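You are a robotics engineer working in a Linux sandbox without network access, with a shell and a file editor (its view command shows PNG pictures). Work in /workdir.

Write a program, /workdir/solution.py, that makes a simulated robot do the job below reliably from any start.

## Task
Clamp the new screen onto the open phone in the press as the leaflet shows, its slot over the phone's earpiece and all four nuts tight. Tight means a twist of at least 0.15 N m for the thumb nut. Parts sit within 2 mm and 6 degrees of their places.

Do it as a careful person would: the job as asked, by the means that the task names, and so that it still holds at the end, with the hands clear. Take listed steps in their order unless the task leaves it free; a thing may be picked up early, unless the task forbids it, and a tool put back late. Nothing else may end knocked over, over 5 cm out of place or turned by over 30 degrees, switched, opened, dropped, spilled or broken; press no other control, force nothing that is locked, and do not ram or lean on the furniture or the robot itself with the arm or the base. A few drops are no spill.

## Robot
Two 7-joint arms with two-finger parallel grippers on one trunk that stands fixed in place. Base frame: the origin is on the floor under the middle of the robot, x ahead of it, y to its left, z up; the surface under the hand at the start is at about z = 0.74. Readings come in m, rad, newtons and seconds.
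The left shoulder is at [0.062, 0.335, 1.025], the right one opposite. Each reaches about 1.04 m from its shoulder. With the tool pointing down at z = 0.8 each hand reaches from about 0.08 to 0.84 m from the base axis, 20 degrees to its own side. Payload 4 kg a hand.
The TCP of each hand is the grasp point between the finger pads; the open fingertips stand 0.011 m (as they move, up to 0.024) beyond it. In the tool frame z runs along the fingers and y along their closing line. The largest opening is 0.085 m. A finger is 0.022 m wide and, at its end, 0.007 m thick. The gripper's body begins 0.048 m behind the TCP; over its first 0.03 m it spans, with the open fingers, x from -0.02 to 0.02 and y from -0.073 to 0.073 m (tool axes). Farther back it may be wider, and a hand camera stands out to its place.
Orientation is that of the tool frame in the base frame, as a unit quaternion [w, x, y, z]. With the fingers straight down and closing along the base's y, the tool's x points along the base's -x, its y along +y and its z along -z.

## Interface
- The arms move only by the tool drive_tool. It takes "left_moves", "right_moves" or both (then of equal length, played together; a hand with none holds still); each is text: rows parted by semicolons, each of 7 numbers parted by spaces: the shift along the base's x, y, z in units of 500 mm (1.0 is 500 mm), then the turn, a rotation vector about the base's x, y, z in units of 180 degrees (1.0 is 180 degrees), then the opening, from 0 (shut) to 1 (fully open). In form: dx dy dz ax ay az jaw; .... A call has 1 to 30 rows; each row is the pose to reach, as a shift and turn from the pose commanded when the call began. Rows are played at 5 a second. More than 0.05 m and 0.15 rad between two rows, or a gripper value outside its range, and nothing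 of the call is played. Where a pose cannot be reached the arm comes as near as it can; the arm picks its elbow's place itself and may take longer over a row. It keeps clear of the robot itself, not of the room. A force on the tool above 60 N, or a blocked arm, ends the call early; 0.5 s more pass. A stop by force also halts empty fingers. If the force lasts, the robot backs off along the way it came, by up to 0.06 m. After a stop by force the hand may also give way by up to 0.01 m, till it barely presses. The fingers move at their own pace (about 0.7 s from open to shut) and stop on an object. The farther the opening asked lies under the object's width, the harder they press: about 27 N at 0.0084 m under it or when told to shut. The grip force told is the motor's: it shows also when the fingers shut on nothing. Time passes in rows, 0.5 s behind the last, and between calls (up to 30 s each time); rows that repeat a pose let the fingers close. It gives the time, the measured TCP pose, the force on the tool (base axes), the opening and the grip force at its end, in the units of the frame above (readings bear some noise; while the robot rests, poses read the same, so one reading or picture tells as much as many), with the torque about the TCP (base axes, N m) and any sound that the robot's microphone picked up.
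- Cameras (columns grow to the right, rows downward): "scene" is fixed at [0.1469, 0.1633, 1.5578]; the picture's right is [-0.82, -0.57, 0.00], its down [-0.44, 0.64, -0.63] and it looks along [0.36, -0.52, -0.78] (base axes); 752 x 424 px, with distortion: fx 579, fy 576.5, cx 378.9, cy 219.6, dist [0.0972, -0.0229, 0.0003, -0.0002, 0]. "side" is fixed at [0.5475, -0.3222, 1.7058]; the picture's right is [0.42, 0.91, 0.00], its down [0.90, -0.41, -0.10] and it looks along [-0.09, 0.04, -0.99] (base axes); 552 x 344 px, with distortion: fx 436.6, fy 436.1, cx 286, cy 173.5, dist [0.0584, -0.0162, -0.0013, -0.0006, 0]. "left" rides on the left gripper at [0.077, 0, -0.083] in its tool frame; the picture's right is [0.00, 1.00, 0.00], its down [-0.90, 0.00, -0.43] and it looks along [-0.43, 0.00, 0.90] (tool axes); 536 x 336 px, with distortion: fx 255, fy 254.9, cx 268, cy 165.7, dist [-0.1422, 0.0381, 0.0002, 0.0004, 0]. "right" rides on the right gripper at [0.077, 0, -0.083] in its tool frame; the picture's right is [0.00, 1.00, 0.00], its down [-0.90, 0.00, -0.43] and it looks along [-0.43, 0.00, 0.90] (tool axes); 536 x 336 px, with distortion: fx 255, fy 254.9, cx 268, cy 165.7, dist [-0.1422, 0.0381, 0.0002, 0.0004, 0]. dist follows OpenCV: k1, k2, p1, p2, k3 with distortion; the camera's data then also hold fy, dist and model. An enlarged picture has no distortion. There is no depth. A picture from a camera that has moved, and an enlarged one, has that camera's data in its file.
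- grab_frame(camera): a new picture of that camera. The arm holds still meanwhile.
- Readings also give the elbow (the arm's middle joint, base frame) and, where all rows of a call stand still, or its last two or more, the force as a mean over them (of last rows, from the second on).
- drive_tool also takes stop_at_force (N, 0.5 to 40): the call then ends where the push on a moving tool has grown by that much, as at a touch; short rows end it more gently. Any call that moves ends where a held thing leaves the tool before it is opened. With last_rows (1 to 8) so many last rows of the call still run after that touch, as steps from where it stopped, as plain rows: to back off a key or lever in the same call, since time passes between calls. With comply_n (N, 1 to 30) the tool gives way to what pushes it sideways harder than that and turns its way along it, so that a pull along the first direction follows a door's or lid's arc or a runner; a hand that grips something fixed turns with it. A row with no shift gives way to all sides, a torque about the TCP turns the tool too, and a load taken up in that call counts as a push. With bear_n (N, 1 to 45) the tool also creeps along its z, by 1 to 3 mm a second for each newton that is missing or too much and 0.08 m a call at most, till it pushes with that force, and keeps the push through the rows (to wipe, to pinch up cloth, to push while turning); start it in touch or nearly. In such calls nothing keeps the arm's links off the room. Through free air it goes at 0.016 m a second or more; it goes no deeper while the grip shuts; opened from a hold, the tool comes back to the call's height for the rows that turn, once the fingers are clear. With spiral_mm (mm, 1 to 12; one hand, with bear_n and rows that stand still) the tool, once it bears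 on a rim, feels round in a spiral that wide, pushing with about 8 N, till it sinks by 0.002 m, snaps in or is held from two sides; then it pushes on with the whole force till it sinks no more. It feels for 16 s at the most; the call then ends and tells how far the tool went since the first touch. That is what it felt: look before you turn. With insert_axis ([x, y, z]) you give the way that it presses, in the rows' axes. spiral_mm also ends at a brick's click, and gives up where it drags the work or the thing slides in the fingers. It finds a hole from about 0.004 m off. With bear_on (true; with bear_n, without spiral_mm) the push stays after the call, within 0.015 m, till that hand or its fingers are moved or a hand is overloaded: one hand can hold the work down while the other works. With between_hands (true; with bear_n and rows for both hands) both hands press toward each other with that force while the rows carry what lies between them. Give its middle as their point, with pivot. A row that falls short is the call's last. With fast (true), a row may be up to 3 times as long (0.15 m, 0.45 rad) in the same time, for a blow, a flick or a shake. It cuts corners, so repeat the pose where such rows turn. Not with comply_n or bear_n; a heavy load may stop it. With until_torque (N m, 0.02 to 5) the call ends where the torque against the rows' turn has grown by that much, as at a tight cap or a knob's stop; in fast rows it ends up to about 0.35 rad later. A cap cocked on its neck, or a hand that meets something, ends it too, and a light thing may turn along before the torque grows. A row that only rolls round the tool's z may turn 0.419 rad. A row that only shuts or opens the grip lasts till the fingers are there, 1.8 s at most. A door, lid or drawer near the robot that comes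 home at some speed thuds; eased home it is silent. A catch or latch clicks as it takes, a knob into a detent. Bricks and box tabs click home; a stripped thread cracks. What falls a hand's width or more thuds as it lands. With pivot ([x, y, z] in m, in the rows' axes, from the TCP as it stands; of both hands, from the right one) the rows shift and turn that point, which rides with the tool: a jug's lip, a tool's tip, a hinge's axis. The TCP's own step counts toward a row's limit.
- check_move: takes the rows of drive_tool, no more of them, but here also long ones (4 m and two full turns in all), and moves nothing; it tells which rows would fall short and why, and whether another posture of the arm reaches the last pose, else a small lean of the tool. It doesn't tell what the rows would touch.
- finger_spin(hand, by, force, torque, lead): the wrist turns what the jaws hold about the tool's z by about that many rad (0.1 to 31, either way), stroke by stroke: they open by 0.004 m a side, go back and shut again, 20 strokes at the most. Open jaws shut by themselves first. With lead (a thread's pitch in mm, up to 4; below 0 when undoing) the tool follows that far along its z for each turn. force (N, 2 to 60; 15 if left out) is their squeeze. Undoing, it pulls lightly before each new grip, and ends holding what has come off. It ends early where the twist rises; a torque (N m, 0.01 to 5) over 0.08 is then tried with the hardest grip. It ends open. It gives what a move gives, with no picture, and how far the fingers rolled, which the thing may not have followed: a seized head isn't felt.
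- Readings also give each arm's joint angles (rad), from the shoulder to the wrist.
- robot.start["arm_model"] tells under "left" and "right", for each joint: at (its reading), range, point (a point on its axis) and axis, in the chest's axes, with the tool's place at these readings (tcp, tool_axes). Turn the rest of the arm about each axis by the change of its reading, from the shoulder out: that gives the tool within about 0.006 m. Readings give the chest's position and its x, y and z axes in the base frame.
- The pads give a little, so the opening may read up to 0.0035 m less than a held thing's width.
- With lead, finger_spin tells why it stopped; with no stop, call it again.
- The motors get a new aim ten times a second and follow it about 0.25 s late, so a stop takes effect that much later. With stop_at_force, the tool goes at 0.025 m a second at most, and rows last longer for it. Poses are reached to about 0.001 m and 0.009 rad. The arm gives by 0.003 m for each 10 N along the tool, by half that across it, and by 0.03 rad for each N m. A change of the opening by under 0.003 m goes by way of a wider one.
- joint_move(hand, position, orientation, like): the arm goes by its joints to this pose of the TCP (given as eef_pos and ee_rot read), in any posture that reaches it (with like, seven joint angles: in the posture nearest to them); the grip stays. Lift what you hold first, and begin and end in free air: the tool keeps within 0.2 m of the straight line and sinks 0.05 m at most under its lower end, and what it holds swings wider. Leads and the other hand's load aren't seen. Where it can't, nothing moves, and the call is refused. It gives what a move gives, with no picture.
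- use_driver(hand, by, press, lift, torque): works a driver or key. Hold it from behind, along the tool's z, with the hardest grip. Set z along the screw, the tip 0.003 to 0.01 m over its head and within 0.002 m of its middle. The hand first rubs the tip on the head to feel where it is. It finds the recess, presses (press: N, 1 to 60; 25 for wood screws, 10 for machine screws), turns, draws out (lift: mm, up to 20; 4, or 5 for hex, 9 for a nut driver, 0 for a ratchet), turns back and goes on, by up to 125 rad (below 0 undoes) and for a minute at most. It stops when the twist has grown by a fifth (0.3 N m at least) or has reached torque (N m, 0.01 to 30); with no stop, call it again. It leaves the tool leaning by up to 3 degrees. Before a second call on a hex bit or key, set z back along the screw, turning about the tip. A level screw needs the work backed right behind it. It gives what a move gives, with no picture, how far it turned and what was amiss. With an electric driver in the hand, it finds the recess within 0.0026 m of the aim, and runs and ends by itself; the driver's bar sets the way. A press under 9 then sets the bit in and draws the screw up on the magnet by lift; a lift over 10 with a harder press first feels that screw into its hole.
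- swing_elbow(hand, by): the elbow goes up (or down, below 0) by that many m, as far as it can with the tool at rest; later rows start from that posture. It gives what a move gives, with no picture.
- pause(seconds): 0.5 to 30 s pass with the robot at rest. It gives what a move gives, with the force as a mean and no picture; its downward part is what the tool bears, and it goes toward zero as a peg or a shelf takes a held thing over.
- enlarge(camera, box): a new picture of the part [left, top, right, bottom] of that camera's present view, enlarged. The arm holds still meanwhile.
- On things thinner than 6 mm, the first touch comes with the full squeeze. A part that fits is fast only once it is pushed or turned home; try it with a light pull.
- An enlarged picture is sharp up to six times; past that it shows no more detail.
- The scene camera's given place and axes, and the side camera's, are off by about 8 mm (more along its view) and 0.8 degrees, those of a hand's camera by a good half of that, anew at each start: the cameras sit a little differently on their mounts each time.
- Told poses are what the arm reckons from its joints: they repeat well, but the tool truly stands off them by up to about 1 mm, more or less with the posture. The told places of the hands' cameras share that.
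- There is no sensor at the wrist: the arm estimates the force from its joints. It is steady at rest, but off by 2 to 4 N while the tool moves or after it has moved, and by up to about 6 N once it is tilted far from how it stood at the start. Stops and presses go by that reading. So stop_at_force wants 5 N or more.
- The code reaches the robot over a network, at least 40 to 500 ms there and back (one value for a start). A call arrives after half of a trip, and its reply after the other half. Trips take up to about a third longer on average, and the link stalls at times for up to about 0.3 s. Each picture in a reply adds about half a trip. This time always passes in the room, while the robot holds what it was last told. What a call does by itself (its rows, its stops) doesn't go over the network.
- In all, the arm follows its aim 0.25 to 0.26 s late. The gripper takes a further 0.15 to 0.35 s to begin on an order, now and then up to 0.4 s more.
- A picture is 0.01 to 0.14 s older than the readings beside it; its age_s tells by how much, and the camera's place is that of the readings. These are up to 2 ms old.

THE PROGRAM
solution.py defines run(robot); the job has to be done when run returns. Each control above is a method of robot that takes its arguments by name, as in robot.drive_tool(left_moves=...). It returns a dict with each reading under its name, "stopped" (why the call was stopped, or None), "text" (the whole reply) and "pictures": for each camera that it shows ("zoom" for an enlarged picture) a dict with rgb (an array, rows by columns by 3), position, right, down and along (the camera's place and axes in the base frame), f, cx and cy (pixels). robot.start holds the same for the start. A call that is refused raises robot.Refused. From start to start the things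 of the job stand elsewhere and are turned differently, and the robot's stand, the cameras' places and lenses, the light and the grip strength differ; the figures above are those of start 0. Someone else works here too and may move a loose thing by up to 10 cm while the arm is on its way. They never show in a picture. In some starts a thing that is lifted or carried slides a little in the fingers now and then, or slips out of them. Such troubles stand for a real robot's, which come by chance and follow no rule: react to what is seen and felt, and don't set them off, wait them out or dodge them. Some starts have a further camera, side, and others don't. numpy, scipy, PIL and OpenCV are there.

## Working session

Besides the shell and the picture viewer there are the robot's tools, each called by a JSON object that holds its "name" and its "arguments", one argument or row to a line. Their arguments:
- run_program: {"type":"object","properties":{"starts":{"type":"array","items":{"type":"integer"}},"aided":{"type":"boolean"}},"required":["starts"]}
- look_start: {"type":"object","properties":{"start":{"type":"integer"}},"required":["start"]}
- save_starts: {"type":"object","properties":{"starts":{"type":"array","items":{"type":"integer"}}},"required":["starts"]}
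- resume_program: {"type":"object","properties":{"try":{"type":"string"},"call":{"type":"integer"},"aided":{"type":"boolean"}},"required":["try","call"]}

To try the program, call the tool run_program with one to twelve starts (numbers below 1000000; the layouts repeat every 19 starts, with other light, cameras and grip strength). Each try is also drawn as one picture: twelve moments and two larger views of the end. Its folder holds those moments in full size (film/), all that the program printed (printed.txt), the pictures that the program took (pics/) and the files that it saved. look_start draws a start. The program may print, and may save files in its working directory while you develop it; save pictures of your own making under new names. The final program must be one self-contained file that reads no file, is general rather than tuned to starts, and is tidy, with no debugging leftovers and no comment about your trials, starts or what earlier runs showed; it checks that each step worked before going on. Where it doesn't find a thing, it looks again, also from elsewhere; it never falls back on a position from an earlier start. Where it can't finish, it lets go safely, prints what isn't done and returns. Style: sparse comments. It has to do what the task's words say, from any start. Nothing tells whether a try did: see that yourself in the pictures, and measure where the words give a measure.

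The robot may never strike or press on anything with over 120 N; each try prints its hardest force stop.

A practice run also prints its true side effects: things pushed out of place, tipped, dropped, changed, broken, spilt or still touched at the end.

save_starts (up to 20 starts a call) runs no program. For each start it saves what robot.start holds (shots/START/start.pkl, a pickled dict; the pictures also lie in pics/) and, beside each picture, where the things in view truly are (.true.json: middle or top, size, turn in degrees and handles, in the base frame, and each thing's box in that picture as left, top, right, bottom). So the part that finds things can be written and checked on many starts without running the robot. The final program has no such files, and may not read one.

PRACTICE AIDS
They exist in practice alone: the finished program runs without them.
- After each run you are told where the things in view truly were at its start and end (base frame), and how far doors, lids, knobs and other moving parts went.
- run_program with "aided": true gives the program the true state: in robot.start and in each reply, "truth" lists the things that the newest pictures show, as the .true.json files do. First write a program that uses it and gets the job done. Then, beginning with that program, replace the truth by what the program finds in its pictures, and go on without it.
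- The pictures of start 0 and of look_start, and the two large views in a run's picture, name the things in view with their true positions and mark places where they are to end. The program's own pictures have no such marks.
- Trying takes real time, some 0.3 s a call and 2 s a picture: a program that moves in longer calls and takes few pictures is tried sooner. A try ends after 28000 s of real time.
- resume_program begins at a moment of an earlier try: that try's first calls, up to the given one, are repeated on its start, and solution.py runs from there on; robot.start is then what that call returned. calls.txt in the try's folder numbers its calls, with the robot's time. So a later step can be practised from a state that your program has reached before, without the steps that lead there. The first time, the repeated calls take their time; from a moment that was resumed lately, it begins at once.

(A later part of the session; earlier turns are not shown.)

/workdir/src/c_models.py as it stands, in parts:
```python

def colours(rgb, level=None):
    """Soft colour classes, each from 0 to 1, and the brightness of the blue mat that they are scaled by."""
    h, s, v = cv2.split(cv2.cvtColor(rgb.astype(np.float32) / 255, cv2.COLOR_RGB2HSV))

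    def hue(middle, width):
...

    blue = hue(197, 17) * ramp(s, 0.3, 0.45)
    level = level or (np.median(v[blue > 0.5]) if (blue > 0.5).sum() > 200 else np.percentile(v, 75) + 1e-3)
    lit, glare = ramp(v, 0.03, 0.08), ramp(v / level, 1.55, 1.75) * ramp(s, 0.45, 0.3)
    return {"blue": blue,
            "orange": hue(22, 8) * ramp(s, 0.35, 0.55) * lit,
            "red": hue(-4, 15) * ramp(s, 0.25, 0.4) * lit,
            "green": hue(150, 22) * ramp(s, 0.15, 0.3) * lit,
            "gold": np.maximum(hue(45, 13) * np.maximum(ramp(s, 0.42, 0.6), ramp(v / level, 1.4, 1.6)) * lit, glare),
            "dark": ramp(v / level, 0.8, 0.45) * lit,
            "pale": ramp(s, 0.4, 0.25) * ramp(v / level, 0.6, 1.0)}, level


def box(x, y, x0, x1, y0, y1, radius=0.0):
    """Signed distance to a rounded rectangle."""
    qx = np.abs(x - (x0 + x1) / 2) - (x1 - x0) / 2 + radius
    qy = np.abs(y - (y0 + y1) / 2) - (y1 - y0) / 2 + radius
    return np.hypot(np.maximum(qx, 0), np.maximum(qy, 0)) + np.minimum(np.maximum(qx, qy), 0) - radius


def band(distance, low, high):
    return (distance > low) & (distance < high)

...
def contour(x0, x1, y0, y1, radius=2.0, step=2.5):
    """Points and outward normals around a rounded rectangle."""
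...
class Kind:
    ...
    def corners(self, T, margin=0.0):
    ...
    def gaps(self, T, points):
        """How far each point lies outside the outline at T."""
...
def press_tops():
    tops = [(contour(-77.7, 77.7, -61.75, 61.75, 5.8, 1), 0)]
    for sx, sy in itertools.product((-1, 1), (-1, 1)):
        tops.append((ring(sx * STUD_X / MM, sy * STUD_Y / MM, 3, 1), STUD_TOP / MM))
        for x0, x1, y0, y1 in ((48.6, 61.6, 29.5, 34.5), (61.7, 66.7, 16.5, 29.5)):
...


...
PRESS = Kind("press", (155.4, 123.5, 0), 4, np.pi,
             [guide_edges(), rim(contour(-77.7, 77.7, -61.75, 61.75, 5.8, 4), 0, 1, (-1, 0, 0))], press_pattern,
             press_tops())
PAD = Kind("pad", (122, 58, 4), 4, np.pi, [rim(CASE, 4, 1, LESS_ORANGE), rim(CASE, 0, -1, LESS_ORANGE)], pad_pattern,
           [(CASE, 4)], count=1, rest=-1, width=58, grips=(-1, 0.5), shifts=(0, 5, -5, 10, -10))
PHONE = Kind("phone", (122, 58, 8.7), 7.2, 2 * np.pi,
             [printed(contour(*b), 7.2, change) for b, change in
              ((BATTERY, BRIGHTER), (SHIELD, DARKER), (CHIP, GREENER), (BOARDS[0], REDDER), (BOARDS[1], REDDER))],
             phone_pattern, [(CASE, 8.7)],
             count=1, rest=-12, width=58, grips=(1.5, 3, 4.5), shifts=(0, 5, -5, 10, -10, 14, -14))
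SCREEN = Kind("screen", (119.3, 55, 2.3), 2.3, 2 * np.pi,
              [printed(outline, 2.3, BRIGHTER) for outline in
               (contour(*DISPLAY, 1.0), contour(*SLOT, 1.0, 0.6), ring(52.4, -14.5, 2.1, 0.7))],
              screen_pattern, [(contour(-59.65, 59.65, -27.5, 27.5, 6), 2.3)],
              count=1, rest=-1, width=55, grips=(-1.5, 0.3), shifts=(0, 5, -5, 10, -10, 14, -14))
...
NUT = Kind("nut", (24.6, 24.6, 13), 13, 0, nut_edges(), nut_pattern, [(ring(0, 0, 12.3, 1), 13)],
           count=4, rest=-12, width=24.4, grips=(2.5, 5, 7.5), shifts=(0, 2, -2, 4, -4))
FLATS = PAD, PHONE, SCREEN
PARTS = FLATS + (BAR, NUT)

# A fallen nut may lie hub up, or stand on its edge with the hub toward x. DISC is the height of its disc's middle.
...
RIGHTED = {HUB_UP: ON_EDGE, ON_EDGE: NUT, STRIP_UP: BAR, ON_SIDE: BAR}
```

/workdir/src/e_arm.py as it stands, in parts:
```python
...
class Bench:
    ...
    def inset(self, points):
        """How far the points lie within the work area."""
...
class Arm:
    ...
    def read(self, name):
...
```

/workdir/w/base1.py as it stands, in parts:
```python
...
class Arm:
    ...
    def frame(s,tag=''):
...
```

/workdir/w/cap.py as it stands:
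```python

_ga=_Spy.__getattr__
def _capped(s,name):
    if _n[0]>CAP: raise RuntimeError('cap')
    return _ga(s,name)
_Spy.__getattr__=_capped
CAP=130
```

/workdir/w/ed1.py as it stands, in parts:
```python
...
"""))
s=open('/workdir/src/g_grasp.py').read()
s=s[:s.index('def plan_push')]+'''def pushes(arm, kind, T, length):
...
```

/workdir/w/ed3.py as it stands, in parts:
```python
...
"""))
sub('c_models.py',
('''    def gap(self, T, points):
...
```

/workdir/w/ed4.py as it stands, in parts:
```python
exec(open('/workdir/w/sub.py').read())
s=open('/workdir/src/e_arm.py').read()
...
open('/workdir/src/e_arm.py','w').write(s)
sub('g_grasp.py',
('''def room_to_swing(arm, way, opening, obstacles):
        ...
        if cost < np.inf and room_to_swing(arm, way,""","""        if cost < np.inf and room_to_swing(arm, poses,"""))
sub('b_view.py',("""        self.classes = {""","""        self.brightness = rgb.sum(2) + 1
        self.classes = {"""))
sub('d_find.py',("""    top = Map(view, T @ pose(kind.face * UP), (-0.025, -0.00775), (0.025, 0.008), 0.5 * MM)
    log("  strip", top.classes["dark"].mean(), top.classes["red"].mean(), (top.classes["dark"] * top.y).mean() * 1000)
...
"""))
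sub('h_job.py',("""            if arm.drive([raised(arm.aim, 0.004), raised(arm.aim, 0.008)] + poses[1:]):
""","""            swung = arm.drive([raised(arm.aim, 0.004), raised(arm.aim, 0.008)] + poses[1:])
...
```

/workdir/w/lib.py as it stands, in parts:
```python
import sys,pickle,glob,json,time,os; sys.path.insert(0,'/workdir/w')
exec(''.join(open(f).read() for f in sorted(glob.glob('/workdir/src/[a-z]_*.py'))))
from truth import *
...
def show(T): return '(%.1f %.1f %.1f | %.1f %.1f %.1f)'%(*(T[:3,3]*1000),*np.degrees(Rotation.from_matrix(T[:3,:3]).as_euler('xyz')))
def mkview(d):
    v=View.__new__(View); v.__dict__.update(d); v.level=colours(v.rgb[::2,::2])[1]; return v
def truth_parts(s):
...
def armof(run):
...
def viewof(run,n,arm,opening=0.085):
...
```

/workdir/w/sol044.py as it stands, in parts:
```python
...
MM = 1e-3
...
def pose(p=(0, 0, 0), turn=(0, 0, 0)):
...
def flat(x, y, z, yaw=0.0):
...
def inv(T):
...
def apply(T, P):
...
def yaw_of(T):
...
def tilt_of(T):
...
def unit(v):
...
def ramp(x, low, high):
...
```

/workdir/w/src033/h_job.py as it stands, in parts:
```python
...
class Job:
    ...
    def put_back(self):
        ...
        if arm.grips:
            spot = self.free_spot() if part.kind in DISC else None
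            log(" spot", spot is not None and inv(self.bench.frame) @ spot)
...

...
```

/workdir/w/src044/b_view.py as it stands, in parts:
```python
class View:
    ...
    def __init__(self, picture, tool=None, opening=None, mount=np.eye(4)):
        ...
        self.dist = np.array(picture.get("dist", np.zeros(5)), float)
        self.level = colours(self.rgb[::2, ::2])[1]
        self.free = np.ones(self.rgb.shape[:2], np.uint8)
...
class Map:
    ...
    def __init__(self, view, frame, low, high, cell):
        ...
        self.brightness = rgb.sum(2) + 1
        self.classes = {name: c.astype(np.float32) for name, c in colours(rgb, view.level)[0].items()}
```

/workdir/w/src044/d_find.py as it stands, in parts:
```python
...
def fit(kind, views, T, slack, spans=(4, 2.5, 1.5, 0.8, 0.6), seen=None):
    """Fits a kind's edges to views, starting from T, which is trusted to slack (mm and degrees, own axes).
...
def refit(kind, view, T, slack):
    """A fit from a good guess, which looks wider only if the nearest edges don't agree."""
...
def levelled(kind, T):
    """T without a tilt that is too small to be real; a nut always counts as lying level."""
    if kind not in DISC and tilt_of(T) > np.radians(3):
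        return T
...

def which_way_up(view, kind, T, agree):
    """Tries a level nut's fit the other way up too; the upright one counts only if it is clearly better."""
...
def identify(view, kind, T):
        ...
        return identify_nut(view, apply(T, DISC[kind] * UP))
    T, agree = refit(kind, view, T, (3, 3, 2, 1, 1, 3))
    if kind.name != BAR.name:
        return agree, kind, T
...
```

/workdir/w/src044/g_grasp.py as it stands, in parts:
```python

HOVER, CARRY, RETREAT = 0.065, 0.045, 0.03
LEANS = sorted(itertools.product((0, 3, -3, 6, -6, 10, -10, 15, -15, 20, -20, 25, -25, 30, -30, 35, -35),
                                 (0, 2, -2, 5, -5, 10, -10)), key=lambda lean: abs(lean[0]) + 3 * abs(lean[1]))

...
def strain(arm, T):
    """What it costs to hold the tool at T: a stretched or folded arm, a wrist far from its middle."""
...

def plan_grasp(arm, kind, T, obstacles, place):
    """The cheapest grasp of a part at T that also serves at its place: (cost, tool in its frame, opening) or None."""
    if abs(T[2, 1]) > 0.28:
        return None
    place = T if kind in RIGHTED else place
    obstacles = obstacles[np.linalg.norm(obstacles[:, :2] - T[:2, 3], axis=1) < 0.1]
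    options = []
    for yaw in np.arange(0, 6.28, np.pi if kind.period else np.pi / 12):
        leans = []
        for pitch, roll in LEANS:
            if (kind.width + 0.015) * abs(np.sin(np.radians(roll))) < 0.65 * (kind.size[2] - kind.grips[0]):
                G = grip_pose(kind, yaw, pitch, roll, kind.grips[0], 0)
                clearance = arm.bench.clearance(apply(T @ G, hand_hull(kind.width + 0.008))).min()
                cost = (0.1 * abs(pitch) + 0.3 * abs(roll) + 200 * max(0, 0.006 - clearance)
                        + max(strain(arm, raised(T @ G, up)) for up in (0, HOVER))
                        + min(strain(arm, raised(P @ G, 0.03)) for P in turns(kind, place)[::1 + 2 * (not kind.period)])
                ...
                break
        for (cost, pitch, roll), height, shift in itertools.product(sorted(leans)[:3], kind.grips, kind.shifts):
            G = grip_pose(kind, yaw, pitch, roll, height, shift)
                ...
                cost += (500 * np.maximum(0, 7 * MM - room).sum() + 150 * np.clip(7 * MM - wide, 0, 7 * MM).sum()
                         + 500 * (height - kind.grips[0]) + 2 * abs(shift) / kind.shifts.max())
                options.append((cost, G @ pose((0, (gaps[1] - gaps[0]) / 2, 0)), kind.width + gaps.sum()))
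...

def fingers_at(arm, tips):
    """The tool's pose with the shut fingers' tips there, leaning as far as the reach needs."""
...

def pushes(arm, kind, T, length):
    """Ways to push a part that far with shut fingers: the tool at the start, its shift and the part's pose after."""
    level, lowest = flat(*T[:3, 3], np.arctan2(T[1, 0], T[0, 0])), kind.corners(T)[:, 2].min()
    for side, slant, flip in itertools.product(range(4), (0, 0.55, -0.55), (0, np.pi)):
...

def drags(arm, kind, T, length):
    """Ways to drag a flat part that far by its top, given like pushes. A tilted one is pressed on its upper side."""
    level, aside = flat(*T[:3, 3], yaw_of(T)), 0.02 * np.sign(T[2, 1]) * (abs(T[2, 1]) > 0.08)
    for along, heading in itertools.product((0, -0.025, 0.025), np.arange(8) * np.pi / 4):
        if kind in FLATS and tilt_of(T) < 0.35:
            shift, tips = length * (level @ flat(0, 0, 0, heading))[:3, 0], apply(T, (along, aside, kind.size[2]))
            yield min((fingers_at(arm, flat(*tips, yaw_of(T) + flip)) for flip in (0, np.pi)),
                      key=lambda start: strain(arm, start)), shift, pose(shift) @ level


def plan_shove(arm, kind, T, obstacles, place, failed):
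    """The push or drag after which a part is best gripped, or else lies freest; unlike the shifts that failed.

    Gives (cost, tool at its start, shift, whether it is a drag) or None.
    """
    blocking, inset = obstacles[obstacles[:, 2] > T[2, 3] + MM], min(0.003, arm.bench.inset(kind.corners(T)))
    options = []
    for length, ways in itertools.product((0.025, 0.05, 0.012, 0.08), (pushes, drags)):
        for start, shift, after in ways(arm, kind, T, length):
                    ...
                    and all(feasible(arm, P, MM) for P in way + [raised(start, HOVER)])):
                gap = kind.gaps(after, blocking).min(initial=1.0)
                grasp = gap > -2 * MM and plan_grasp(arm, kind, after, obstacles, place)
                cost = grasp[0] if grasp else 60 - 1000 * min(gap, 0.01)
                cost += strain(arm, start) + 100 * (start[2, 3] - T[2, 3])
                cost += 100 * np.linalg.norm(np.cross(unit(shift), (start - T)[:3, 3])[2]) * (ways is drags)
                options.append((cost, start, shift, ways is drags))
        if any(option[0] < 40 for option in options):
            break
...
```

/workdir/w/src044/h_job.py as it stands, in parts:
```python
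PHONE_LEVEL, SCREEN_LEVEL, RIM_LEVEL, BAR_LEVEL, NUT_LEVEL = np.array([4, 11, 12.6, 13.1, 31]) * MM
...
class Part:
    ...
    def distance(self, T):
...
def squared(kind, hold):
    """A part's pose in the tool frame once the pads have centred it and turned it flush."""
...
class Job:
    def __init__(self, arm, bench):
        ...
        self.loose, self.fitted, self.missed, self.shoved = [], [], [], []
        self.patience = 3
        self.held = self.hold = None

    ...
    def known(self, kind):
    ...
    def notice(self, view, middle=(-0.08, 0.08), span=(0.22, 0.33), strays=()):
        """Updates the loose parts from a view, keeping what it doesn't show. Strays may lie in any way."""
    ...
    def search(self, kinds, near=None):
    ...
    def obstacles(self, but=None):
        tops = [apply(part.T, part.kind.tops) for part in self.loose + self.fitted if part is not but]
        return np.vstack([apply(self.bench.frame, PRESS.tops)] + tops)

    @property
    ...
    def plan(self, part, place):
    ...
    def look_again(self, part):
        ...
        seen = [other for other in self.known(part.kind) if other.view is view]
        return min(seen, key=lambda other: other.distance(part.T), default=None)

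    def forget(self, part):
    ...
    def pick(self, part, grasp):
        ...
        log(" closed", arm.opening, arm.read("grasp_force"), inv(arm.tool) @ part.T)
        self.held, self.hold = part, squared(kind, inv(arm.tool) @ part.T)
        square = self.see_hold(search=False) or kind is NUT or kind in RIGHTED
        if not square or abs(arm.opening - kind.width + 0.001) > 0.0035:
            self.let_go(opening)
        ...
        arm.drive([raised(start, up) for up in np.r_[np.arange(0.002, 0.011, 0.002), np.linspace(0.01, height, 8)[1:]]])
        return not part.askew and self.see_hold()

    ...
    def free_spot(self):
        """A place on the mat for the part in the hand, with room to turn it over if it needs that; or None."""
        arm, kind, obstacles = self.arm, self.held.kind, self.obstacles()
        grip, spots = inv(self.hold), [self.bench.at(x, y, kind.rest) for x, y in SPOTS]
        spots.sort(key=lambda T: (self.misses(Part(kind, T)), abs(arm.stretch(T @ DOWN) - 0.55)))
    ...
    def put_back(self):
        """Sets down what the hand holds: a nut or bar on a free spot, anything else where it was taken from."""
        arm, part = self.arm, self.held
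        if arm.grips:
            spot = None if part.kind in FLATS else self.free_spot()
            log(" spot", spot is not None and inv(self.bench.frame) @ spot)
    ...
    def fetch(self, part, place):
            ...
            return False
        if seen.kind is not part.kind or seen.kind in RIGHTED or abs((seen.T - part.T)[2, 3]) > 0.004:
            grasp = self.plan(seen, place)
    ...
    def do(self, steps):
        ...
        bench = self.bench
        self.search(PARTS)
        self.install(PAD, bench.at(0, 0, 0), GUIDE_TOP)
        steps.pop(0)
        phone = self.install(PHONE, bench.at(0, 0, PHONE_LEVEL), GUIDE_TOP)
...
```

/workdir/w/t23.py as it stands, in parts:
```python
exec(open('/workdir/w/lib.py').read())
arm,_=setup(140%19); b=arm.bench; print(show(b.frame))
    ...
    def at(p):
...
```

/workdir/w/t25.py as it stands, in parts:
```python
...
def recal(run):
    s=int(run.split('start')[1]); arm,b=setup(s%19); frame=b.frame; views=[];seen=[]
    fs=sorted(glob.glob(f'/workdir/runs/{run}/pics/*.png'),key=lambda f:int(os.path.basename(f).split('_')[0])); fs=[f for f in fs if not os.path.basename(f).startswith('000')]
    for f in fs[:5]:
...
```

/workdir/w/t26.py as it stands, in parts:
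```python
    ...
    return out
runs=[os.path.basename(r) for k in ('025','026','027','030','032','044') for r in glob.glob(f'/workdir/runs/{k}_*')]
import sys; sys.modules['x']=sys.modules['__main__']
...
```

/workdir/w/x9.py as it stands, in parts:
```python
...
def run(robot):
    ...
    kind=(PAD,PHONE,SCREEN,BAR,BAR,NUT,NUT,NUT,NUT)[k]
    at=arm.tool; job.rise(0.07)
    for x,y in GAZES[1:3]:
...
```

```bash
cd /workdir; cat > /tmp/e.py <<'EOF'
exec(open('/workdir/w/sub.py').read())
sub('c_models.py',
('''def colours(rgb, level=None):
    """Soft colour classes, each from 0 to 1, and the brightness of the blue mat that they are scaled by."""
''','''MAT_COLOUR = np.array([0.45, 1.0, 1.2])


def colours(rgb, level):
    """Soft colour classes, each from 0 to 1; level is the brightness of the blue mat."""
'''),
('''    blue = hue(197, 17) * ramp(s, 0.3, 0.45)
    level = level or (np.median(v[blue > 0.5]) if (blue > 0.5).sum() > 200 else np.percentile(v, 75) + 1e-3)
    lit, glare = ramp(v, 0.03, 0.08), ramp(v / level, 1.55, 1.75) * ramp(s, 0.45, 0.3)
    return {"blue": blue,
''','''    lit, shine = ramp(v, 0.03, 0.08), v / min(level, 0.58)
    glare = ramp(shine, 1.55, 1.75) * ramp(s, 0.45, 0.3)
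    return {"blue": hue(197, 17) * ramp(s, 0.3, 0.45),
'''),
("np.maximum(ramp(s, 0.42, 0.6), ramp(v / level, 1.4, 1.6))","np.maximum(ramp(s, 0.37, 0.54), ramp(shine, 1.4, 1.6))"),
('''ramp(v / level, 0.6, 1.0)}, level
''','''ramp(v / level, 0.6, 1.0)}


def lighting(rgb):
    """The channel gains that take out a picture's colour cast, and its brightness, both told by the blue mat."""
    mat = rgb[colours(rgb, 1.0)["blue"] > 0.5]
    if len(mat) < 200:
        return np.ones(3), np.percentile(rgb.max(2), 75) / 255 + 1e-3
    mat = np.median(mat, axis=0) + 1e-3
    gain = np.clip((MAT_COLOUR * mat[1] / mat) ** (0.7, 1, 1), 0.87, 1.15)
    return gain, (gain * mat).max() / 255
'''),
('''    tops = [(contour(-77.7, 77.7, -61.75, 61.75, 5.8, 1), 0)]
''','''    tops = [(contour(-77.7, 77.7, -61.75, 61.75, 5.8, 1), 0)]
    tops += [(contour(d - 77.7, 77.7 - d, d - 61.75, 61.75 - d, 2, 8), -2) for d in (7, 14, 21, 28)]
'''),
('''FLATS = PAD, PHONE, SCREEN
''','''FLATS = PAD, PHONE, SCREEN
RAILS = np.array(list(itertools.product(range(-45, 46, 3), (-17, -13, 13, 17), [0]))) * MM
'''))
sub('b_view.py',
("self.level = colours(self.rgb[::2, ::2])[1]","self.gain, self.level = lighting(self.rgb[::2, ::2])"),
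("colours(rgb, view.level)[0].items()","colours(rgb * view.gain, view.level).items()"))
sub('d_find.py',
('''def which_way_up(''','''def fit_tilted(kind, view, T):
    """A fit from a good guess; a thin part is also tried as leaning to either side."""
    best = refit(kind, view, T, (3, 3, 2, 1, 1, 3))
    for roll in (0.07, -0.07, 0.2, -0.2):
        if kind in (PAD, SCREEN) and best[1] < 0.93:
            leaning = fit(kind, [view], flat(*T[:3, 3], yaw_of(T)) @ pose(turn=(roll, 0, 0)), (3, 3, 6, 4, 1, 3))
            best = leaning if leaning[1] > best[1] + 0.06 else best
    return best


def which_way_up('''),
("    T, agree = refit(kind, view, T, (3, 3, 2, 1, 1, 3))\n    if kind.name","    T, agree = fit_tilted(kind, view, T)\n    if kind.name"),
("tilt_of(T) > np.radians(3)","tilt_of(T) > np.radians(2 if kind is SCREEN else 3)"))
sub('g_grasp.py',
("HOVER, CARRY, RETREAT = 0.065, 0.045, 0.03\n","HOVER, CARRY, RETREAT = 0.065, 0.045, 0.03\nEND_SHIFTS = np.outer((0, 22, 30, 38, 44, 49), (MM, -MM)).ravel()[1:]\n"),
('''def plan_grasp(arm, kind, T, obstacles, place):
    """The cheapest grasp of a part at T that also serves at its place: (cost, tool in its frame, opening) or None."""
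    if abs(T[2, 1]) > 0.28:
        return None
    place = T if kind in RIGHTED else place
''','''def cheapest_grasp(arm, kind, T, obstacles, place, shifts):
    """The cheapest grasp of a part at T that also serves at its place: (cost, tool in its frame, opening) or None."""
'''),
("kind.grips, kind.shifts):","kind.grips, shifts):"),
("2 * abs(shift) / kind.shifts.max())","2 * abs(shift) / shifts.max())"),
('''def fingers_at(arm''','''def plan_grasp(arm, kind, T, obstacles, place):
    """A grasp that serves to put a part in its place, or else one that just lifts a flat part out; or None."""
    roll, grasp = np.arcsin(T[2, 1]), None
    if abs(roll) < min(0.28, 50 * kind.size[2]):
        grasp = cheapest_grasp(arm, kind, T, obstacles, T if kind in RIGHTED else place, kind.shifts)
    if grasp is None and kind in FLATS and abs(roll) < 0.3:
        # The hand leans less than the part, so that the lower finger gets down to the lower edge.
        edge = pose((0, -np.sign(roll) * kind.width / 2, 0))
        flatter = edge @ pose(turn=(np.clip(roll, -0.08, 0.08) - roll, 0, 0)) @ inv(edge)
        grasp = cheapest_grasp(arm, kind, T @ flatter, obstacles, T @ flatter, END_SHIFTS)
        grasp = grasp and (grasp[0] + 10, flatter @ grasp[1], grasp[2])
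    return grasp


def fingers_at(arm'''),
('''                      key=lambda start: strain(arm, start)), shift, pose(shift) @ level
''','''                      key=lambda start: strain(arm, start)), shift, pose(shift) @ (level if heading % np.pi else T)
'''),
('''    blocking, inset = obstacles[obstacles[:, 2] > T[2, 3] + MM], min(0.003, arm.bench.inset(kind.corners(T)))
    options = []
''','''    options, inset = [], min(0.003, arm.bench.inset(kind.corners(T)))
'''),
('''                gap = kind.gaps(after, blocking).min(initial=1.0)
''','''                gap = kind.gaps(after, obstacles[apply(inv(after), obstacles)[:, 2] > 3 * MM]).min(initial=1.0)
'''))
sub('h_job.py',
("        self.patience = 3\n        self.held","        self.homes, self.patience = {}, 3\n        self.held"),
('''        return np.vstack([apply(self.bench.frame, PRESS.tops)] + tops)
''','''        rails = [apply(T, RAILS) for kind, T in self.homes.items() if kind is not PHONE]
        return np.vstack([apply(self.bench.frame, PRESS.tops)] + tops + rails)
'''),
('''        return min(seen, key=lambda other: other.distance(part.T), default=None)
''','''        found = min(seen, key=lambda other: other.distance(part.T), default=None)
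        if found is not None and found.kind in (PAD, SCREEN):
            found.T = levelled(found.kind, fit_tilted(found.kind, view, found.T)[0])
        return found
'''),
('''        self.held, self.hold = part, squared(kind, inv(arm.tool) @ part.T)
        square = self.see_hold(search=False) or kind is NUT or kind in RIGHTED
''','''        askew = kind in FLATS and abs(G[2, 1]) > 0.05
        self.held, self.hold = part, inv(arm.tool) @ part.T if askew else squared(kind, inv(arm.tool) @ part.T)
        square = self.see_hold(search=False) or askew or kind is NUT or kind in RIGHTED
'''),
("        return not part.askew and self.see_hold()","        return not (askew or part.askew) and self.see_hold()"),
('''        """A place on the mat for the part in the hand, with room to turn it over if it needs that; or None."""
        arm, kind, obstacles = self.arm, self.held.kind, self.obstacles()
''','''        """A place for the part in the hand, with room to turn it over if it needs that; or None."""
        arm, kind, obstacles = self.arm, self.held.kind, self.obstacles()
        if kind in FLATS:
            home = self.homes.get(kind)
            free = home is not None and kind.gaps(home, obstacles[obstacles[:, 2] > home[2, 3] + 0.002]).min() > 0.003
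            return home if free else None
'''),
('''        """Sets down what the hand holds: a nut or bar on a free spot, anything else where it was taken from."""
''','''        """Sets down what the hand holds on a free spot, or else where it was taken from."""
'''),
("spot = None if part.kind in FLATS else self.free_spot()","spot = self.free_spot()"),
("or abs((seen.T - part.T)[2, 3]) > 0.004:","or np.abs(seen.T - part.T)[2].max() > 0.004:"),
('''        self.search(PARTS)
''','''        self.search(PARTS)
        self.homes = {part.kind: part.T for part in self.loose if part.kind in FLATS}
'''))
EOF
python3 /tmp/e.py; sed -i 's/v.level=colours(v.rgb\[::2,::2\])\[1\]/v.gain,v.level=lighting(v.rgb[::2,::2])/' w/lib.py; grep -n "colours(" src/*
cat > w/t28.py <<'EOF'
__name__='x'; exec(open('/workdir/w/t23.py').read())
FIT=lambda b:[Part(PAD,b.at(0,0,0)),Part(PHONE,b.at(0,0,PHONE_LEVEL))]
for run,ns in (('044_start143',(145,149)),('044_start143',(163,166)),('044_start143',(180,183)),('041_start132',(32,35)),('043_start132',(118,120))):
    s=int(run.split('start')[1]); arm=armof(run if s==143 else '032_start132'); b=arm.bench; job=Job(arm,b); job.fitted=FIT(b)
    job.homes={k:T for k,T in truth_parts(s%19) if k in FLATS}
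    L=log; log=lambda *a:None
    for n in ns:
        v=vw(run,n,arm) if s==143 else viewof(run,n,arm); job.notice(v,strays=[SCREEN]*(n==ns[0] and n<150))
    log=L
    p=job.known(SCREEN)[0]; t=time.time(); T,a=fit_tilted(SCREEN,v,p.T); print(run,ns,show(inv(b.frame)@p.T),'->',round(a,2),show(inv(b.frame)@T),round(time.time()-t,1)); p.T=levelled(SCREEN,T)
    place=b.at(0,0,SCREEN_LEVEL); t=time.time(); g=job.plan(p,place); t1=time.time()
    print('   grasp',g and (round(g[0],1),show(g[1]),round(g[2],4),show(inv(b.frame)@p.T@g[1])),round(t1-t,1))
    pu=plan_shove(arm,p.kind,p.T,job.obstacles(p),place,[]); print('   push',pu and (round(pu[0],1),show(inv(b.frame)@pu[1]),b.frame[:3,:3].T@pu[2]*1000,pu[3]),round(time.time()-t1,1))
EOF
python3 w/t28.py
```

```text
src/b_view.py:69:        self.classes = {name: c.astype(np.float32) for name, c in colours(rgb * view.gain, view.level).items()}
src/c_models.py:6:def colours(rgb, level):
src/c_models.py:26:    mat = rgb[colours(rgb, 1.0)["blue"] > 0.5]
(620.5 -254.7 754.0 | 0.0 0.0 0.0)
044_start143 (145, 149) (30.3 -74.1 -4.3 | 15.9 1.2 -3.0) -> 1.0 (30.3 -74.1 -4.0 | 16.2 1.0 -3.0) 0.0
   grasp None 0.0
   push (np.float64(6.4), '(6.5 -54.3 28.4 | 180.0 0.0 -3.3)', array([ -2.85, -49.92,   0.  ]), True) 0.5
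044_start143 (163, 166) (27.9 -95.5 -9.1 | 0.0 0.0 -3.7) -> 0.97 (27.8 -95.5 -9.1 | -0.3 -0.4 -3.7) 0.0
   grasp None 0.1
   push (np.float64(15.2), '(-46.7 -90.7 16.1 | 180.0 0.0 -3.7)', array([28.94, -1.87,  0.  ]), False) 0.5
044_start143 (180, 183) (48.6 -96.0 -9.4 | -2.4 0.0 -0.6) -> 1.0 (48.6 -96.0 -9.4 | -2.9 0.0 -0.6) 0.0
   grasp (np.float64(12.4), '(44.0 -0.0 18.5 | 180.0 0.0 -0.0)', np.float64(0.063), '(92.6 -95.5 9.1 | 177.1 0.0 -0.6)') 0.1
   push (np.float64(15.1), '(48.6 -95.9 17.1 | 180.0 0.0 -0.6)', array([ -0.12, -12.  ,   0.  ]), True) 1.3
041_start132 (32, 35) (25.9 -73.3 -1.0 | 0.0 0.0 -1.7) -> 1.0 (25.8 -73.4 -2.4 | 9.8 0.2 -1.7) 0.0
   grasp None 0.1
   push (np.float64(16.3), '(100.4 -75.6 17.6 | 180.0 0.0 -1.7)', array([-25.68, -12.33,   0.  ]), False) 0.7
043_start132 (118, 120) (29.0 -92.2 -7.5 | 0.0 0.0 -0.7) -> 1.0 (29.2 -92.0 -4.5 | -10.8 0.3 -0.9) 0.0
   grasp None 0.0
   push (np.float64(18.8), '(54.0 -111.6 25.6 | 180.0 0.0 -0.8)', array([25.  , -0.36,  0.  ]), True) 0.7
```

```bash
cd /workdir; cat > /tmp/e.py <<'EOF'
exec(open('/workdir/w/sub.py').read())
sub('g_grasp.py',
('''def pushes(arm''','''def laid_flat(kind, T):
    """A part's pose once it has slid off what it leans on; a steep one may come to lie at any height."""
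    height = kind.corners(T)[:, 2].min() if kind in FLATS and tilt_of(T) < STEEP else T[2, 3]
    return flat(*T[:2, 3], height, np.arctan2(T[1, 0], T[0, 0]))


def pushes(arm'''),
("    level, lowest = flat(*T[:3, 3], np.arctan2(T[1, 0], T[0, 0])), kind.corners(T)[:, 2].min()","    level, lowest = laid_flat(kind, T), kind.corners(T)[:, 2].min()"),
("    level, aside = flat(*T[:3, 3], yaw_of(T)), 0.02","    level, aside = laid_flat(kind, T), 0.02"),
("        if kind in FLATS and tilt_of(T) < 0.35:","        if kind in FLATS and tilt_of(T) < STEEP:"),
("HOVER, CARRY, RETREAT = 0.065, 0.045, 0.03\n","HOVER, CARRY, RETREAT = 0.065, 0.045, 0.03\nSTEEP = 0.4\n"),
("        if any(option[0] < 40 for option in options):","        if ways is drags and any(option[0] < 40 for option in options):"),
("cost += 100 * np.linalg.norm(np.cross(unit(shift), (start - T)[:3, 3])[2]) * (ways is drags)","cost += (1 + 100 * abs(np.cross(unit(shift), (start - T)[:3, 3])[2])) * (ways is drags)"))
EOF
python3 /tmp/e.py; python3 w/t28.py; python3 w/t21.py 2>&1 | grep -A1 "start1\(27\|33\|30\|29\|32\)" | cut -c1-170
cat > w/cases.py <<'EOF'
CASES['044_start143']=(109,2)
EOF
python3 - <<'EOF'
s=open('/workdir/w/x9.py').read()
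if 'homes' not in s:
    s=s.replace("    at=arm.tool;","    job.homes={kd:flat(*p) for kd,p in zip(FLATS,_pickle.load(open('/workdir/w/homes.pkl','rb'))[int(name.split('start')[1])%19])}\n    at=arm.tool;")
    open('/workdir/w/x9.py','w').write(s)
exec(open('/workdir/w/lib.py').read())
pickle.dump({s:[(*T[:3,3],yaw_of(T)) for kd in FLATS for k,T in truth_parts(s) if k is kd] for s in range(19)},open('/workdir/w/homes.pkl','wb'))
print(pickle.load(open('/workdir/w/homes.pkl','rb'))[10])
EOF
sed -i 's/^CAP=.*/CAP=110/' w/cap.py; sh build.sh w/quick.py w/resume.py w/x4.py w/x9.py w/cap.py
cat > w/t29.py <<'EOF'
import sys
__name__='x'; src=open('/workdir/w/t23.py').read()
if sys.argv[1]=='old':
    lib=open('/workdir/w/lib.py').read().replace('/workdir/src/','/workdir/w/src044/'); src=src.replace("exec(open('/workdir/w/lib.py').read())","exec(lib)")
exec(src); log=lambda *a:None
runs=[os.path.basename(r) for k in ('044','030','027','026') for r in sorted(glob.glob(f'/workdir/runs/{k}_*'))]
for run in runs:
    arm=armof(run); s=int(run.split('start')[1]); job=Job(arm,arm.bench)
    fs=[n for n in sorted(int(os.path.basename(f).split('_')[0]) for f in glob.glob(f'/workdir/runs/{run}/pics/*.png') if 'zoom' not in f) if n][:3]
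    tp=truth_parts(s%19); line=[]
    for n in fs:
        v=vw(run,n,arm)
        if v.T[2,3]<0.98: continue
        job.loose=[]; job.notice(v)
        good=[p for p in job.loose if any(k is p.kind and p.distance(T)<0.008 for k,T in tp)]
        line.append((len(good),len(job.loose)-len(good)))
    print(run,line,flush=True)
EOF
(python3 w/t29.py new > /tmp/new.txt 2>&1; python3 w/t29.py old > /tmp/old.txt 2>&1) > /dev/null 2>&1 &
```

```text
(620.5 -254.7 754.0 | 0.0 0.0 0.0)
044_start143 (145, 149) (30.3 -74.1 -4.3 | 15.9 1.2 -3.0) -> 1.0 (30.3 -74.1 -4.0 | 16.2 1.0 -3.0) 0.0
   grasp None 0.1
   push (np.float64(21.1), '(6.5 -54.3 28.4 | 180.0 0.0 -3.3)', array([-37.14, -33.48,   0.  ]), True) 0.7
044_start143 (163, 166) (27.9 -95.5 -9.1 | 0.0 0.0 -3.7) -> 0.97 (27.8 -95.5 -9.1 | -0.3 -0.4 -3.7) 0.0
   grasp None 0.1
   push (np.float64(15.2), '(-46.7 -90.7 16.1 | 180.0 0.0 -3.7)', array([28.94, -1.87,  0.  ]), False) 1.2
044_start143 (180, 183) (48.6 -96.0 -9.4 | -2.4 0.0 -0.6) -> 1.0 (48.6 -96.0 -9.4 | -2.9 0.0 -0.6) 0.0
   grasp (np.float64(12.4), '(44.0 -0.0 18.5 | 180.0 0.0 -0.0)', np.float64(0.063), '(92.6 -95.5 9.1 | 177.1 0.0 -0.6)') 0.1
   push (np.float64(16.1), '(48.6 -95.9 17.1 | 180.0 0.0 -0.6)', array([ -0.12, -12.  ,   0.  ]), True) 1.3
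041_start132 (32, 35) (25.9 -73.3 -1.0 | 0.0 0.0 -1.7) -> 1.0 (25.8 -73.4 -2.4 | 9.8 0.2 -1.7) 0.0
   grasp None 0.1
   push (np.float64(71.8), '(1.4 -53.4 27.6 | 180.0 0.0 -1.7)', array([ -0.35, -11.99,   0.  ]), True) 0.6
043_start132 (118, 120) (29.0 -92.2 -7.5 | 0.0 0.0 -0.7) -> 1.0 (29.2 -92.0 -4.5 | -10.8 0.3 -0.9) 0.0
   grasp None 0.0
   push (np.float64(19.8), '(54.0 -111.6 25.6 | 180.0 0.0 -0.8)', array([25.  , -0.38,  0.  ]), True) 0.8
032_start127  (-44.3 -61.6 8.6 | 53.7 -0.8 -0.5) grasp None 0.0
    push (np.float64(2.2), '(-120.3 -61.0 24.9 | 180.0 0.0 -0.5)', array([ 71.83, -42.45,   0.  ]), False) 0.8
032_start133  (-12.4 -19.0 15.1 | -40.0 0.8 2.3) grasp None 0.0
    push (np.float64(4.6), '(-10.6 -56.2 51.0 | -180.0 0.0 -87.7)', array([-1.17, 28.98,  0.  ]), False) 0.8
032_start130  (10.8 -19.0 24.4 | -28.3 -1.1 -1.4) grasp None 0.0
    push (np.float64(3.9), '(9.6 -58.2 54.7 | -180.0 0.0 -91.4)', array([-12.45,  25.62,   0.  ]), False) 0.8
032_start129  (-69.1 98.8 -6.1 | 0.2 -6.4 -1.3) grasp None 0.1
    push (np.float64(5.0), '(-70.0 98.8 26.8 | 180.0 0.0 -1.3)', array([-17.26,  18.08,   0.  ]), True) 1.1
032_start132  (25.9 -73.5 -2.3 | 10.9 0.3 -1.6) grasp None 0.1
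    push (np.float64(7.2), '(1.5 -53.6 28.1 | 180.0 0.0 -1.6)', array([ -1.37, -49.98,   0.  ]), True) 0.7
[(np.float64(0.451), np.float64(-0.471), np.float64(0.753), np.float64(0.10471975511965978)), (np.float64(0.479), np.float64(-0.048), np.float64(0.74165), np.float64(-3.0368728984701336)), (np.float64(0.603), np.float64(-0.461), np.float64(0.75285), np.float64(0.03490658503988659))]
1856 solution.py
```

```bash
cd /workdir; python3 - <<'EOF'
s=open('/workdir/src/g_grasp.py').read()
a=s.index('def drags('); b=s.index('def plan_shove(')
s=s[:a]+'''def drags(arm, kind, T, length):
    """Ways to drag a flat part that far by its top, given like pushes. Dragged lengthwise, it keeps its tilt."""
    if kind not in FLATS or tilt_of(T) > STEEP:
        return
    level, upper = laid_flat(kind, T), np.sign(T[2, 1]) * (abs(T[2, 1]) > 0.08)
    for along, eighths in itertools.product((0, -0.025, 0.025, -0.042, 0.042), range(8)):
        shift = length * (level @ flat(0, 0, 0, eighths * np.pi / 4))[:3, 0]
        aside, after = (0.02 * upper, level) if eighths % 4 else (-0.006 * upper, T)
        tips = flat(*apply(T, (along, aside, kind.size[2])), yaw_of(T))
        starts = [fingers_at(arm, tips @ flat(0, 0, 0, flip)) for flip in (0, np.pi)]
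        yield min(starts, key=lambda start: strain(arm, start)), shift, pose(shift) @ after


'''+s[b:]
open('/workdir/src/g_grasp.py','w').write(s)
EOF
python3 w/t28.py | grep push;  sh build.sh w/quick.py w/resume.py w/x4.py w/x9.py w/cap.py; cat /tmp/new.txt
```

```text
   push (np.float64(16.5), '(72.0 -82.7 19.9 | 180.0 0.0 -3.3)', array([24.97, -1.3 ,  0.  ]), True) 1.7
   push (np.float64(15.2), '(-46.7 -90.7 16.1 | 180.0 0.0 -3.7)', array([28.94, -1.87,  0.  ]), False) 2.2
   push (np.float64(16.1), '(48.6 -95.9 17.1 | 180.0 0.0 -0.6)', array([ -0.12, -12.  ,   0.  ]), True) 3.0
   push (np.float64(20.4), '(67.6 -80.9 22.9 | 180.0 0.0 -1.7)', array([24.99, -0.73,  0.  ]), True) 1.0
   push (np.float64(18.0), '(71.3 -86.4 20.6 | 180.0 0.0 -0.8)', array([25.  , -0.38,  0.  ]), True) 1.3
1859 solution.py
(620.5 -254.7 754.0 | 0.0 0.0 0.0)
044_start138 [(7, 0), (8, 0)]
044_start139 [(9, 0)]
044_start140 [(7, 0), (7, 0), (7, 0)]
044_start141 [(6, 0), (8, 0)]
044_start142 [(7, 0), (7, 0), (7, 0)]
044_start143 [(8, 0), (9, 0)]
044_start144 [(8, 0), (6, 0)]
044_start145 [(8, 0), (8, 0)]
044_start146 [(9, 0)]
044_start147 [(7, 0), (8, 0)]
044_start148 [(9, 0), (7, 0)]
```

{"name": "resume_program", "arguments": {
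  "try": "044_start143",
  "call": 109
}}

```text
start 143: the program ran to its end; ended at 395 s after 70 calls; force stops 0; side effects: none; picture: runs/045_start143/film.png
truly, at the start (base frame, m): press pad middle [0.451, -0.471, 0.755], turned -84.0 degrees; open phone middle [0.479, -0.048, 0.746], turned 96.0 degrees; new screen middle [0.603, -0.461, 0.754], turned -88.0 degrees; pressure bar middle [0.587, -0.077, 0.748], turned -80.0 degrees; pressure bar middle [0.638, -0.189, 0.748], turned -91.0 degrees; thumb nut middle [0.529, -0.19, 0.749], turned -164.0 degrees; thumb nut middle [0.439, -0.356, 0.749], turned -10.0 degrees; thumb nut middle [0.413, -0.227, 0.749], turned -118.0 degrees; thumb nut middle [0.581, -0.168, 0.749], turned -13.0 degrees; yellow usb plug middle [0.607, 0.003, 0.744], turned -90.0 degrees; yellow patch lead middle [0.488, 0.025, 0.742]; yellow barrel plug middle [0.608, 0.047, 0.745], turned -90.0 degrees; white usb plug middle [0.607, 0.111, 0.744], turned -90.0 degrees; white patch lead middle [0.489, 0.133, 0.742]; leaflet middle [0.789, -0.285, 0.875], turned -90.0 degrees; long parts mat middle [0.527, -0.466, 0.747], turned -86.0 degrees
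truly, at the end (base frame, m): press pad middle [0.57, -0.305, 0.756], turned -90.0 degrees; open phone middle [0.57, -0.305, 0.762], turned -90.0 degrees; new screen middle [0.57, -0.305, 0.766], turned -90.0 degrees; pressure bar middle [0.587, -0.077, 0.748], turned -80.0 degrees; pressure bar middle [0.638, -0.189, 0.748], turned -91.0 degrees; thumb nut middle [0.53, -0.192, 0.749], turned -163.0 degrees; thumb nut middle [0.439, -0.356, 0.749], turned -10.0 degrees; thumb nut middle [0.413, -0.227, 0.749], turned -118.0 degrees; thumb nut middle [0.582, -0.167, 0.749], turned -12.0 degrees; long parts mat middle [0.527, -0.467, 0.747], turned -86.0 degrees; leaflet middle [0.789, -0.285, 0.875], turned -90.0 degrees; yellow usb plug middle [0.607, 0.003, 0.744], turned -90.0 degrees; yellow patch lead middle [0.488, 0.025, 0.742]; blue patch lead middle [0.488, 0.241, 0.743]; yellow barrel plug middle [0.608, 0.047, 0.745], turned -90.0 degrees
044_start143 2
DONE
```

```bash
cd /workdir; d=$(ls -d runs/*start143 | tail -1); echo $d; grep -v "notice \(nut\|bar\)" $d/log.txt | cut -c1-170 | head -80; paste /tmp/new.txt /tmp/old.txt
```

```text
runs/045_start143
[4]   notice screen 0 [0.41, 0.25]
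[6]   notice screen 0 []
[7] install screen 245.2
[9]  seated 0.4333 (0.8 -0.7 6.6 | 0.1 1.0 -0.1)
[12]  seated 0.4333 (-0.3 -0.1 6.4 | 0.0 0.9 -0.2)
[14]  seated 0.2556 (-0.4 -1.9 -1.0 | 0.0 1.8 0.7)
[14] install screen 254.6
[16]   notice screen 1 [0.9, 0.51, 0.35, 0.34, 0.33, 0.29] (29.8 -75.1 -8.3 | 14.0 2.5 -3.2)
[18]   notice screen 1 [0.91, 0.66] (30.6 -74.4 -4.5 | 15.8 1.3 -2.9)
[18]  grasp None None None
[18]  push 18.2362 (-10.3 -53.7 28.6 | 180.0 0.0 -3.2) [ 0.01675692 -0.01855278  0.        ] True
[25]  shoved None (6.7 -72.2 24.8 | -179.8 0.1 -2.9) [-1.7  2.4 -0.5]
[27] install screen 291.0
[31]   notice screen 1 [0.83, 0.83, 0.27, 0.26, 0.26, 0.17] (39.2 -93.7 -11.0 | 0.0 0.0 -1.9)
[34]   notice screen 1 [0.91, 0.9, 0.2] (39.4 -93.8 -9.4 | -2.7 -1.0 -1.7)
[34]  grasp 14.9163 (50.0 0.3 20.9 | 180.0 3.0 -0.0) 0.0625
[37]   notice screen 1 [0.91, 0.91] (39.2 -93.5 -9.3 | -4.3 -0.6 -1.7)
[37]  grasp 17.0604 (50.0 0.3 19.1 | 180.0 -3.0 -180.0) 0.0623
[40]   notice screen 1 [0.93, 0.93, 0.25] (39.3 -93.7 -9.2 | -4.8 -0.8 -1.7)
[40]  grasp 16.401 (50.0 0.3 19.0 | 179.8 -3.0 -180.0) 0.0623
[43]  low look 1.0 (39.6 -93.8 -8.7 | -4.8 -0.6 -1.7) 
[46]  closed 0.0551 36.1 (49.1 -0.4 21.9 | 179.7 2.9 179.9)
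[47]  hold 1.0 (49.3 -0.7 21.7 | -179.9 2.9 179.6) (-0.2 -0.7 0.2 | 0.1 -0.0 0.4)
[49]  hold 1.0 (49.4 -0.9 21.2 | -179.8 2.8 179.6) (0.0 -0.2 0.5 | 0.1 0.1 0.0)
[51]  local press 0.0 (0.1 -0.1 -0.0 | 0.0 0.0 0.0)
[51]  hold 1.0 (49.6 -0.7 21.8 | -179.7 2.5 179.6) (-0.2 0.2 -0.6 | 0.1 0.2 -0.0)
[55]  hold 1.0 (49.4 -0.6 21.5 | -179.7 2.8 179.6) (0.1 0.1 0.3 | 0.0 -0.3 -0.0)
[56]  down True 0.0046 0.0124 (1.6 4.2 4.6 | 0.1 -0.3 -0.1) [-1.1  4.8  3.1]
[57]  lost
[63]  seated 1.0 (0.1 -0.3 0.0 | 0.0 0.1 -0.3)
[67]  screen top 0.0129
(620.5 -254.7 754.0 | 0.0 0.0 0.0)	(620.5 -254.7 754.0 | 0.0 0.0 0.0)
044_start138 [(7, 0), (8, 0)]	044_start138 [(8, 0), (8, 0)]
044_start139 [(9, 0)]	044_start139 [(9, 0)]
044_start140 [(7, 0), (7, 0), (7, 0)]	044_start140 [(5, 0), (6, 0), (6, 0)]
044_start141 [(6, 0), (8, 0)]	044_start141 [(6, 0), (8, 0)]
044_start142 [(7, 0), (7, 0), (7, 0)]	044_start142 [(6, 0), (6, 0), (7, 0)]
044_start143 [(8, 0), (9, 0)]	044_start143 [(8, 0), (9, 0)]
044_start144 [(8, 0), (6, 0)]	044_start144 [(8, 0), (6, 0)]
044_start145 [(8, 0), (8, 0)]	044_start145 [(8, 0), (8, 0)]
044_start146 [(9, 0)]	044_start146 [(9, 0)]
044_start147 [(7, 0), (8, 0)]	044_start147 [(7, 0), (8, 0)]
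044_start148 [(9, 0), (7, 0)]	044_start148 [(8, 0), (7, 0)]
044_start149 [(9, 0)]	044_start149 [(9, 0)]
030_start112 [(8, 0)]	030_start112 [(8, 0)]
030_start113 [(8, 0), (8, 0)]	030_start113 [(7, 0), (8, 0)]
030_start114 [(9, 0)]	030_start114 [(9, 0)]
030_start115 [(6, 0), (6, 0)]	030_start115 [(6, 0), (6, 0)]
030_start116 [(9, 0), (7, 0)]	030_start116 [(7, 0), (6, 0)]
030_start117 [(8, 0), (6, 0)]	030_start117 [(7, 0), (6, 0)]
030_start118 [(8, 0), (6, 0)]	030_start118 [(8, 0), (6, 0)]
030_start119 [(8, 0), (8, 0)]	030_start119 [(8, 0), (8, 0)]
030_start120 [(9, 0)]	030_start120 [(8, 0)]
030_start121 [(7, 1), (8, 0)]	030_start121 [(7, 0), (8, 0)]
030_start122 [(7, 0), (8, 0)]	030_start122 [(7, 0), (8, 0)]
030_start123 [(7, 0), (7, 0)]	030_start123 [(8, 0), (7, 0)]
027_start100 [(5, 0), (8, 0), (6, 0)]	027_start100 [(5, 0), (7, 0), (5, 0)]
027_start101 [(9, 0), (7, 0)]	027_start101 [(8, 0), (7, 0)]
027_start103 [(6, 0), (8, 0)]	027_start103 [(6, 0), (8, 0)]
027_start111 [(9, 0)]	027_start111 [(9, 0)]
027_start76 [(9, 0), (9, 0)]	027_start76 [(8, 0), (9, 0)]
027_start77 [(6, 0), (7, 0)]	027_start77 [(6, 0), (7, 0)]
027_start78 [(9, 0), (8, 0)]	027_start78 [(8, 0), (8, 0)]
027_start86 [(8, 0), (9, 0)]	027_start86 [(5, 0), (9, 0)]
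027_start87 [(8, 0), (6, 0)]	027_start87 [(8, 0), (6, 0)]
027_start91 [(8, 0), (7, 0), (7, 0)]	027_start91 [(6, 0), (6, 0), (6, 0)]
027_start93 [(9, 0)]	027_start93 [(9, 0)]
027_start99 [(9, 0)]	027_start99 [(9, 0)]
026_start68 [(8, 0), (5, 0), (4, 0)]	026_start68 [(8, 0), (5, 0), (4, 0)]
026_start69 [(8, 0), (8, 0)]	026_start69 [(8, 0), (7, 0)]
026_start71 [(7, 0), (9, 0)]	026_start71 [(7, 0), (9, 0)]
026_start72 [(7, 0), (7, 0)]	026_start72 [(7, 0), (6, 0)]
026_start74 [(8, 0), (8, 0)]	026_start74 [(8, 0), (8, 0)]
026_start75 [(8, 0), (7, 0)]	
026_start80 [(8, 0), (6, 0)]	
026_start82 [(8, 0), (7, 0)]	
026_start83 [(7, 0), (7, 0)]	
026_start84 [(8, 0), (8, 0), (8, 0)]	
026_start85 [(7, 0), (7, 0)]	
026_start89 [(7, 0), (7, 0)]	
```

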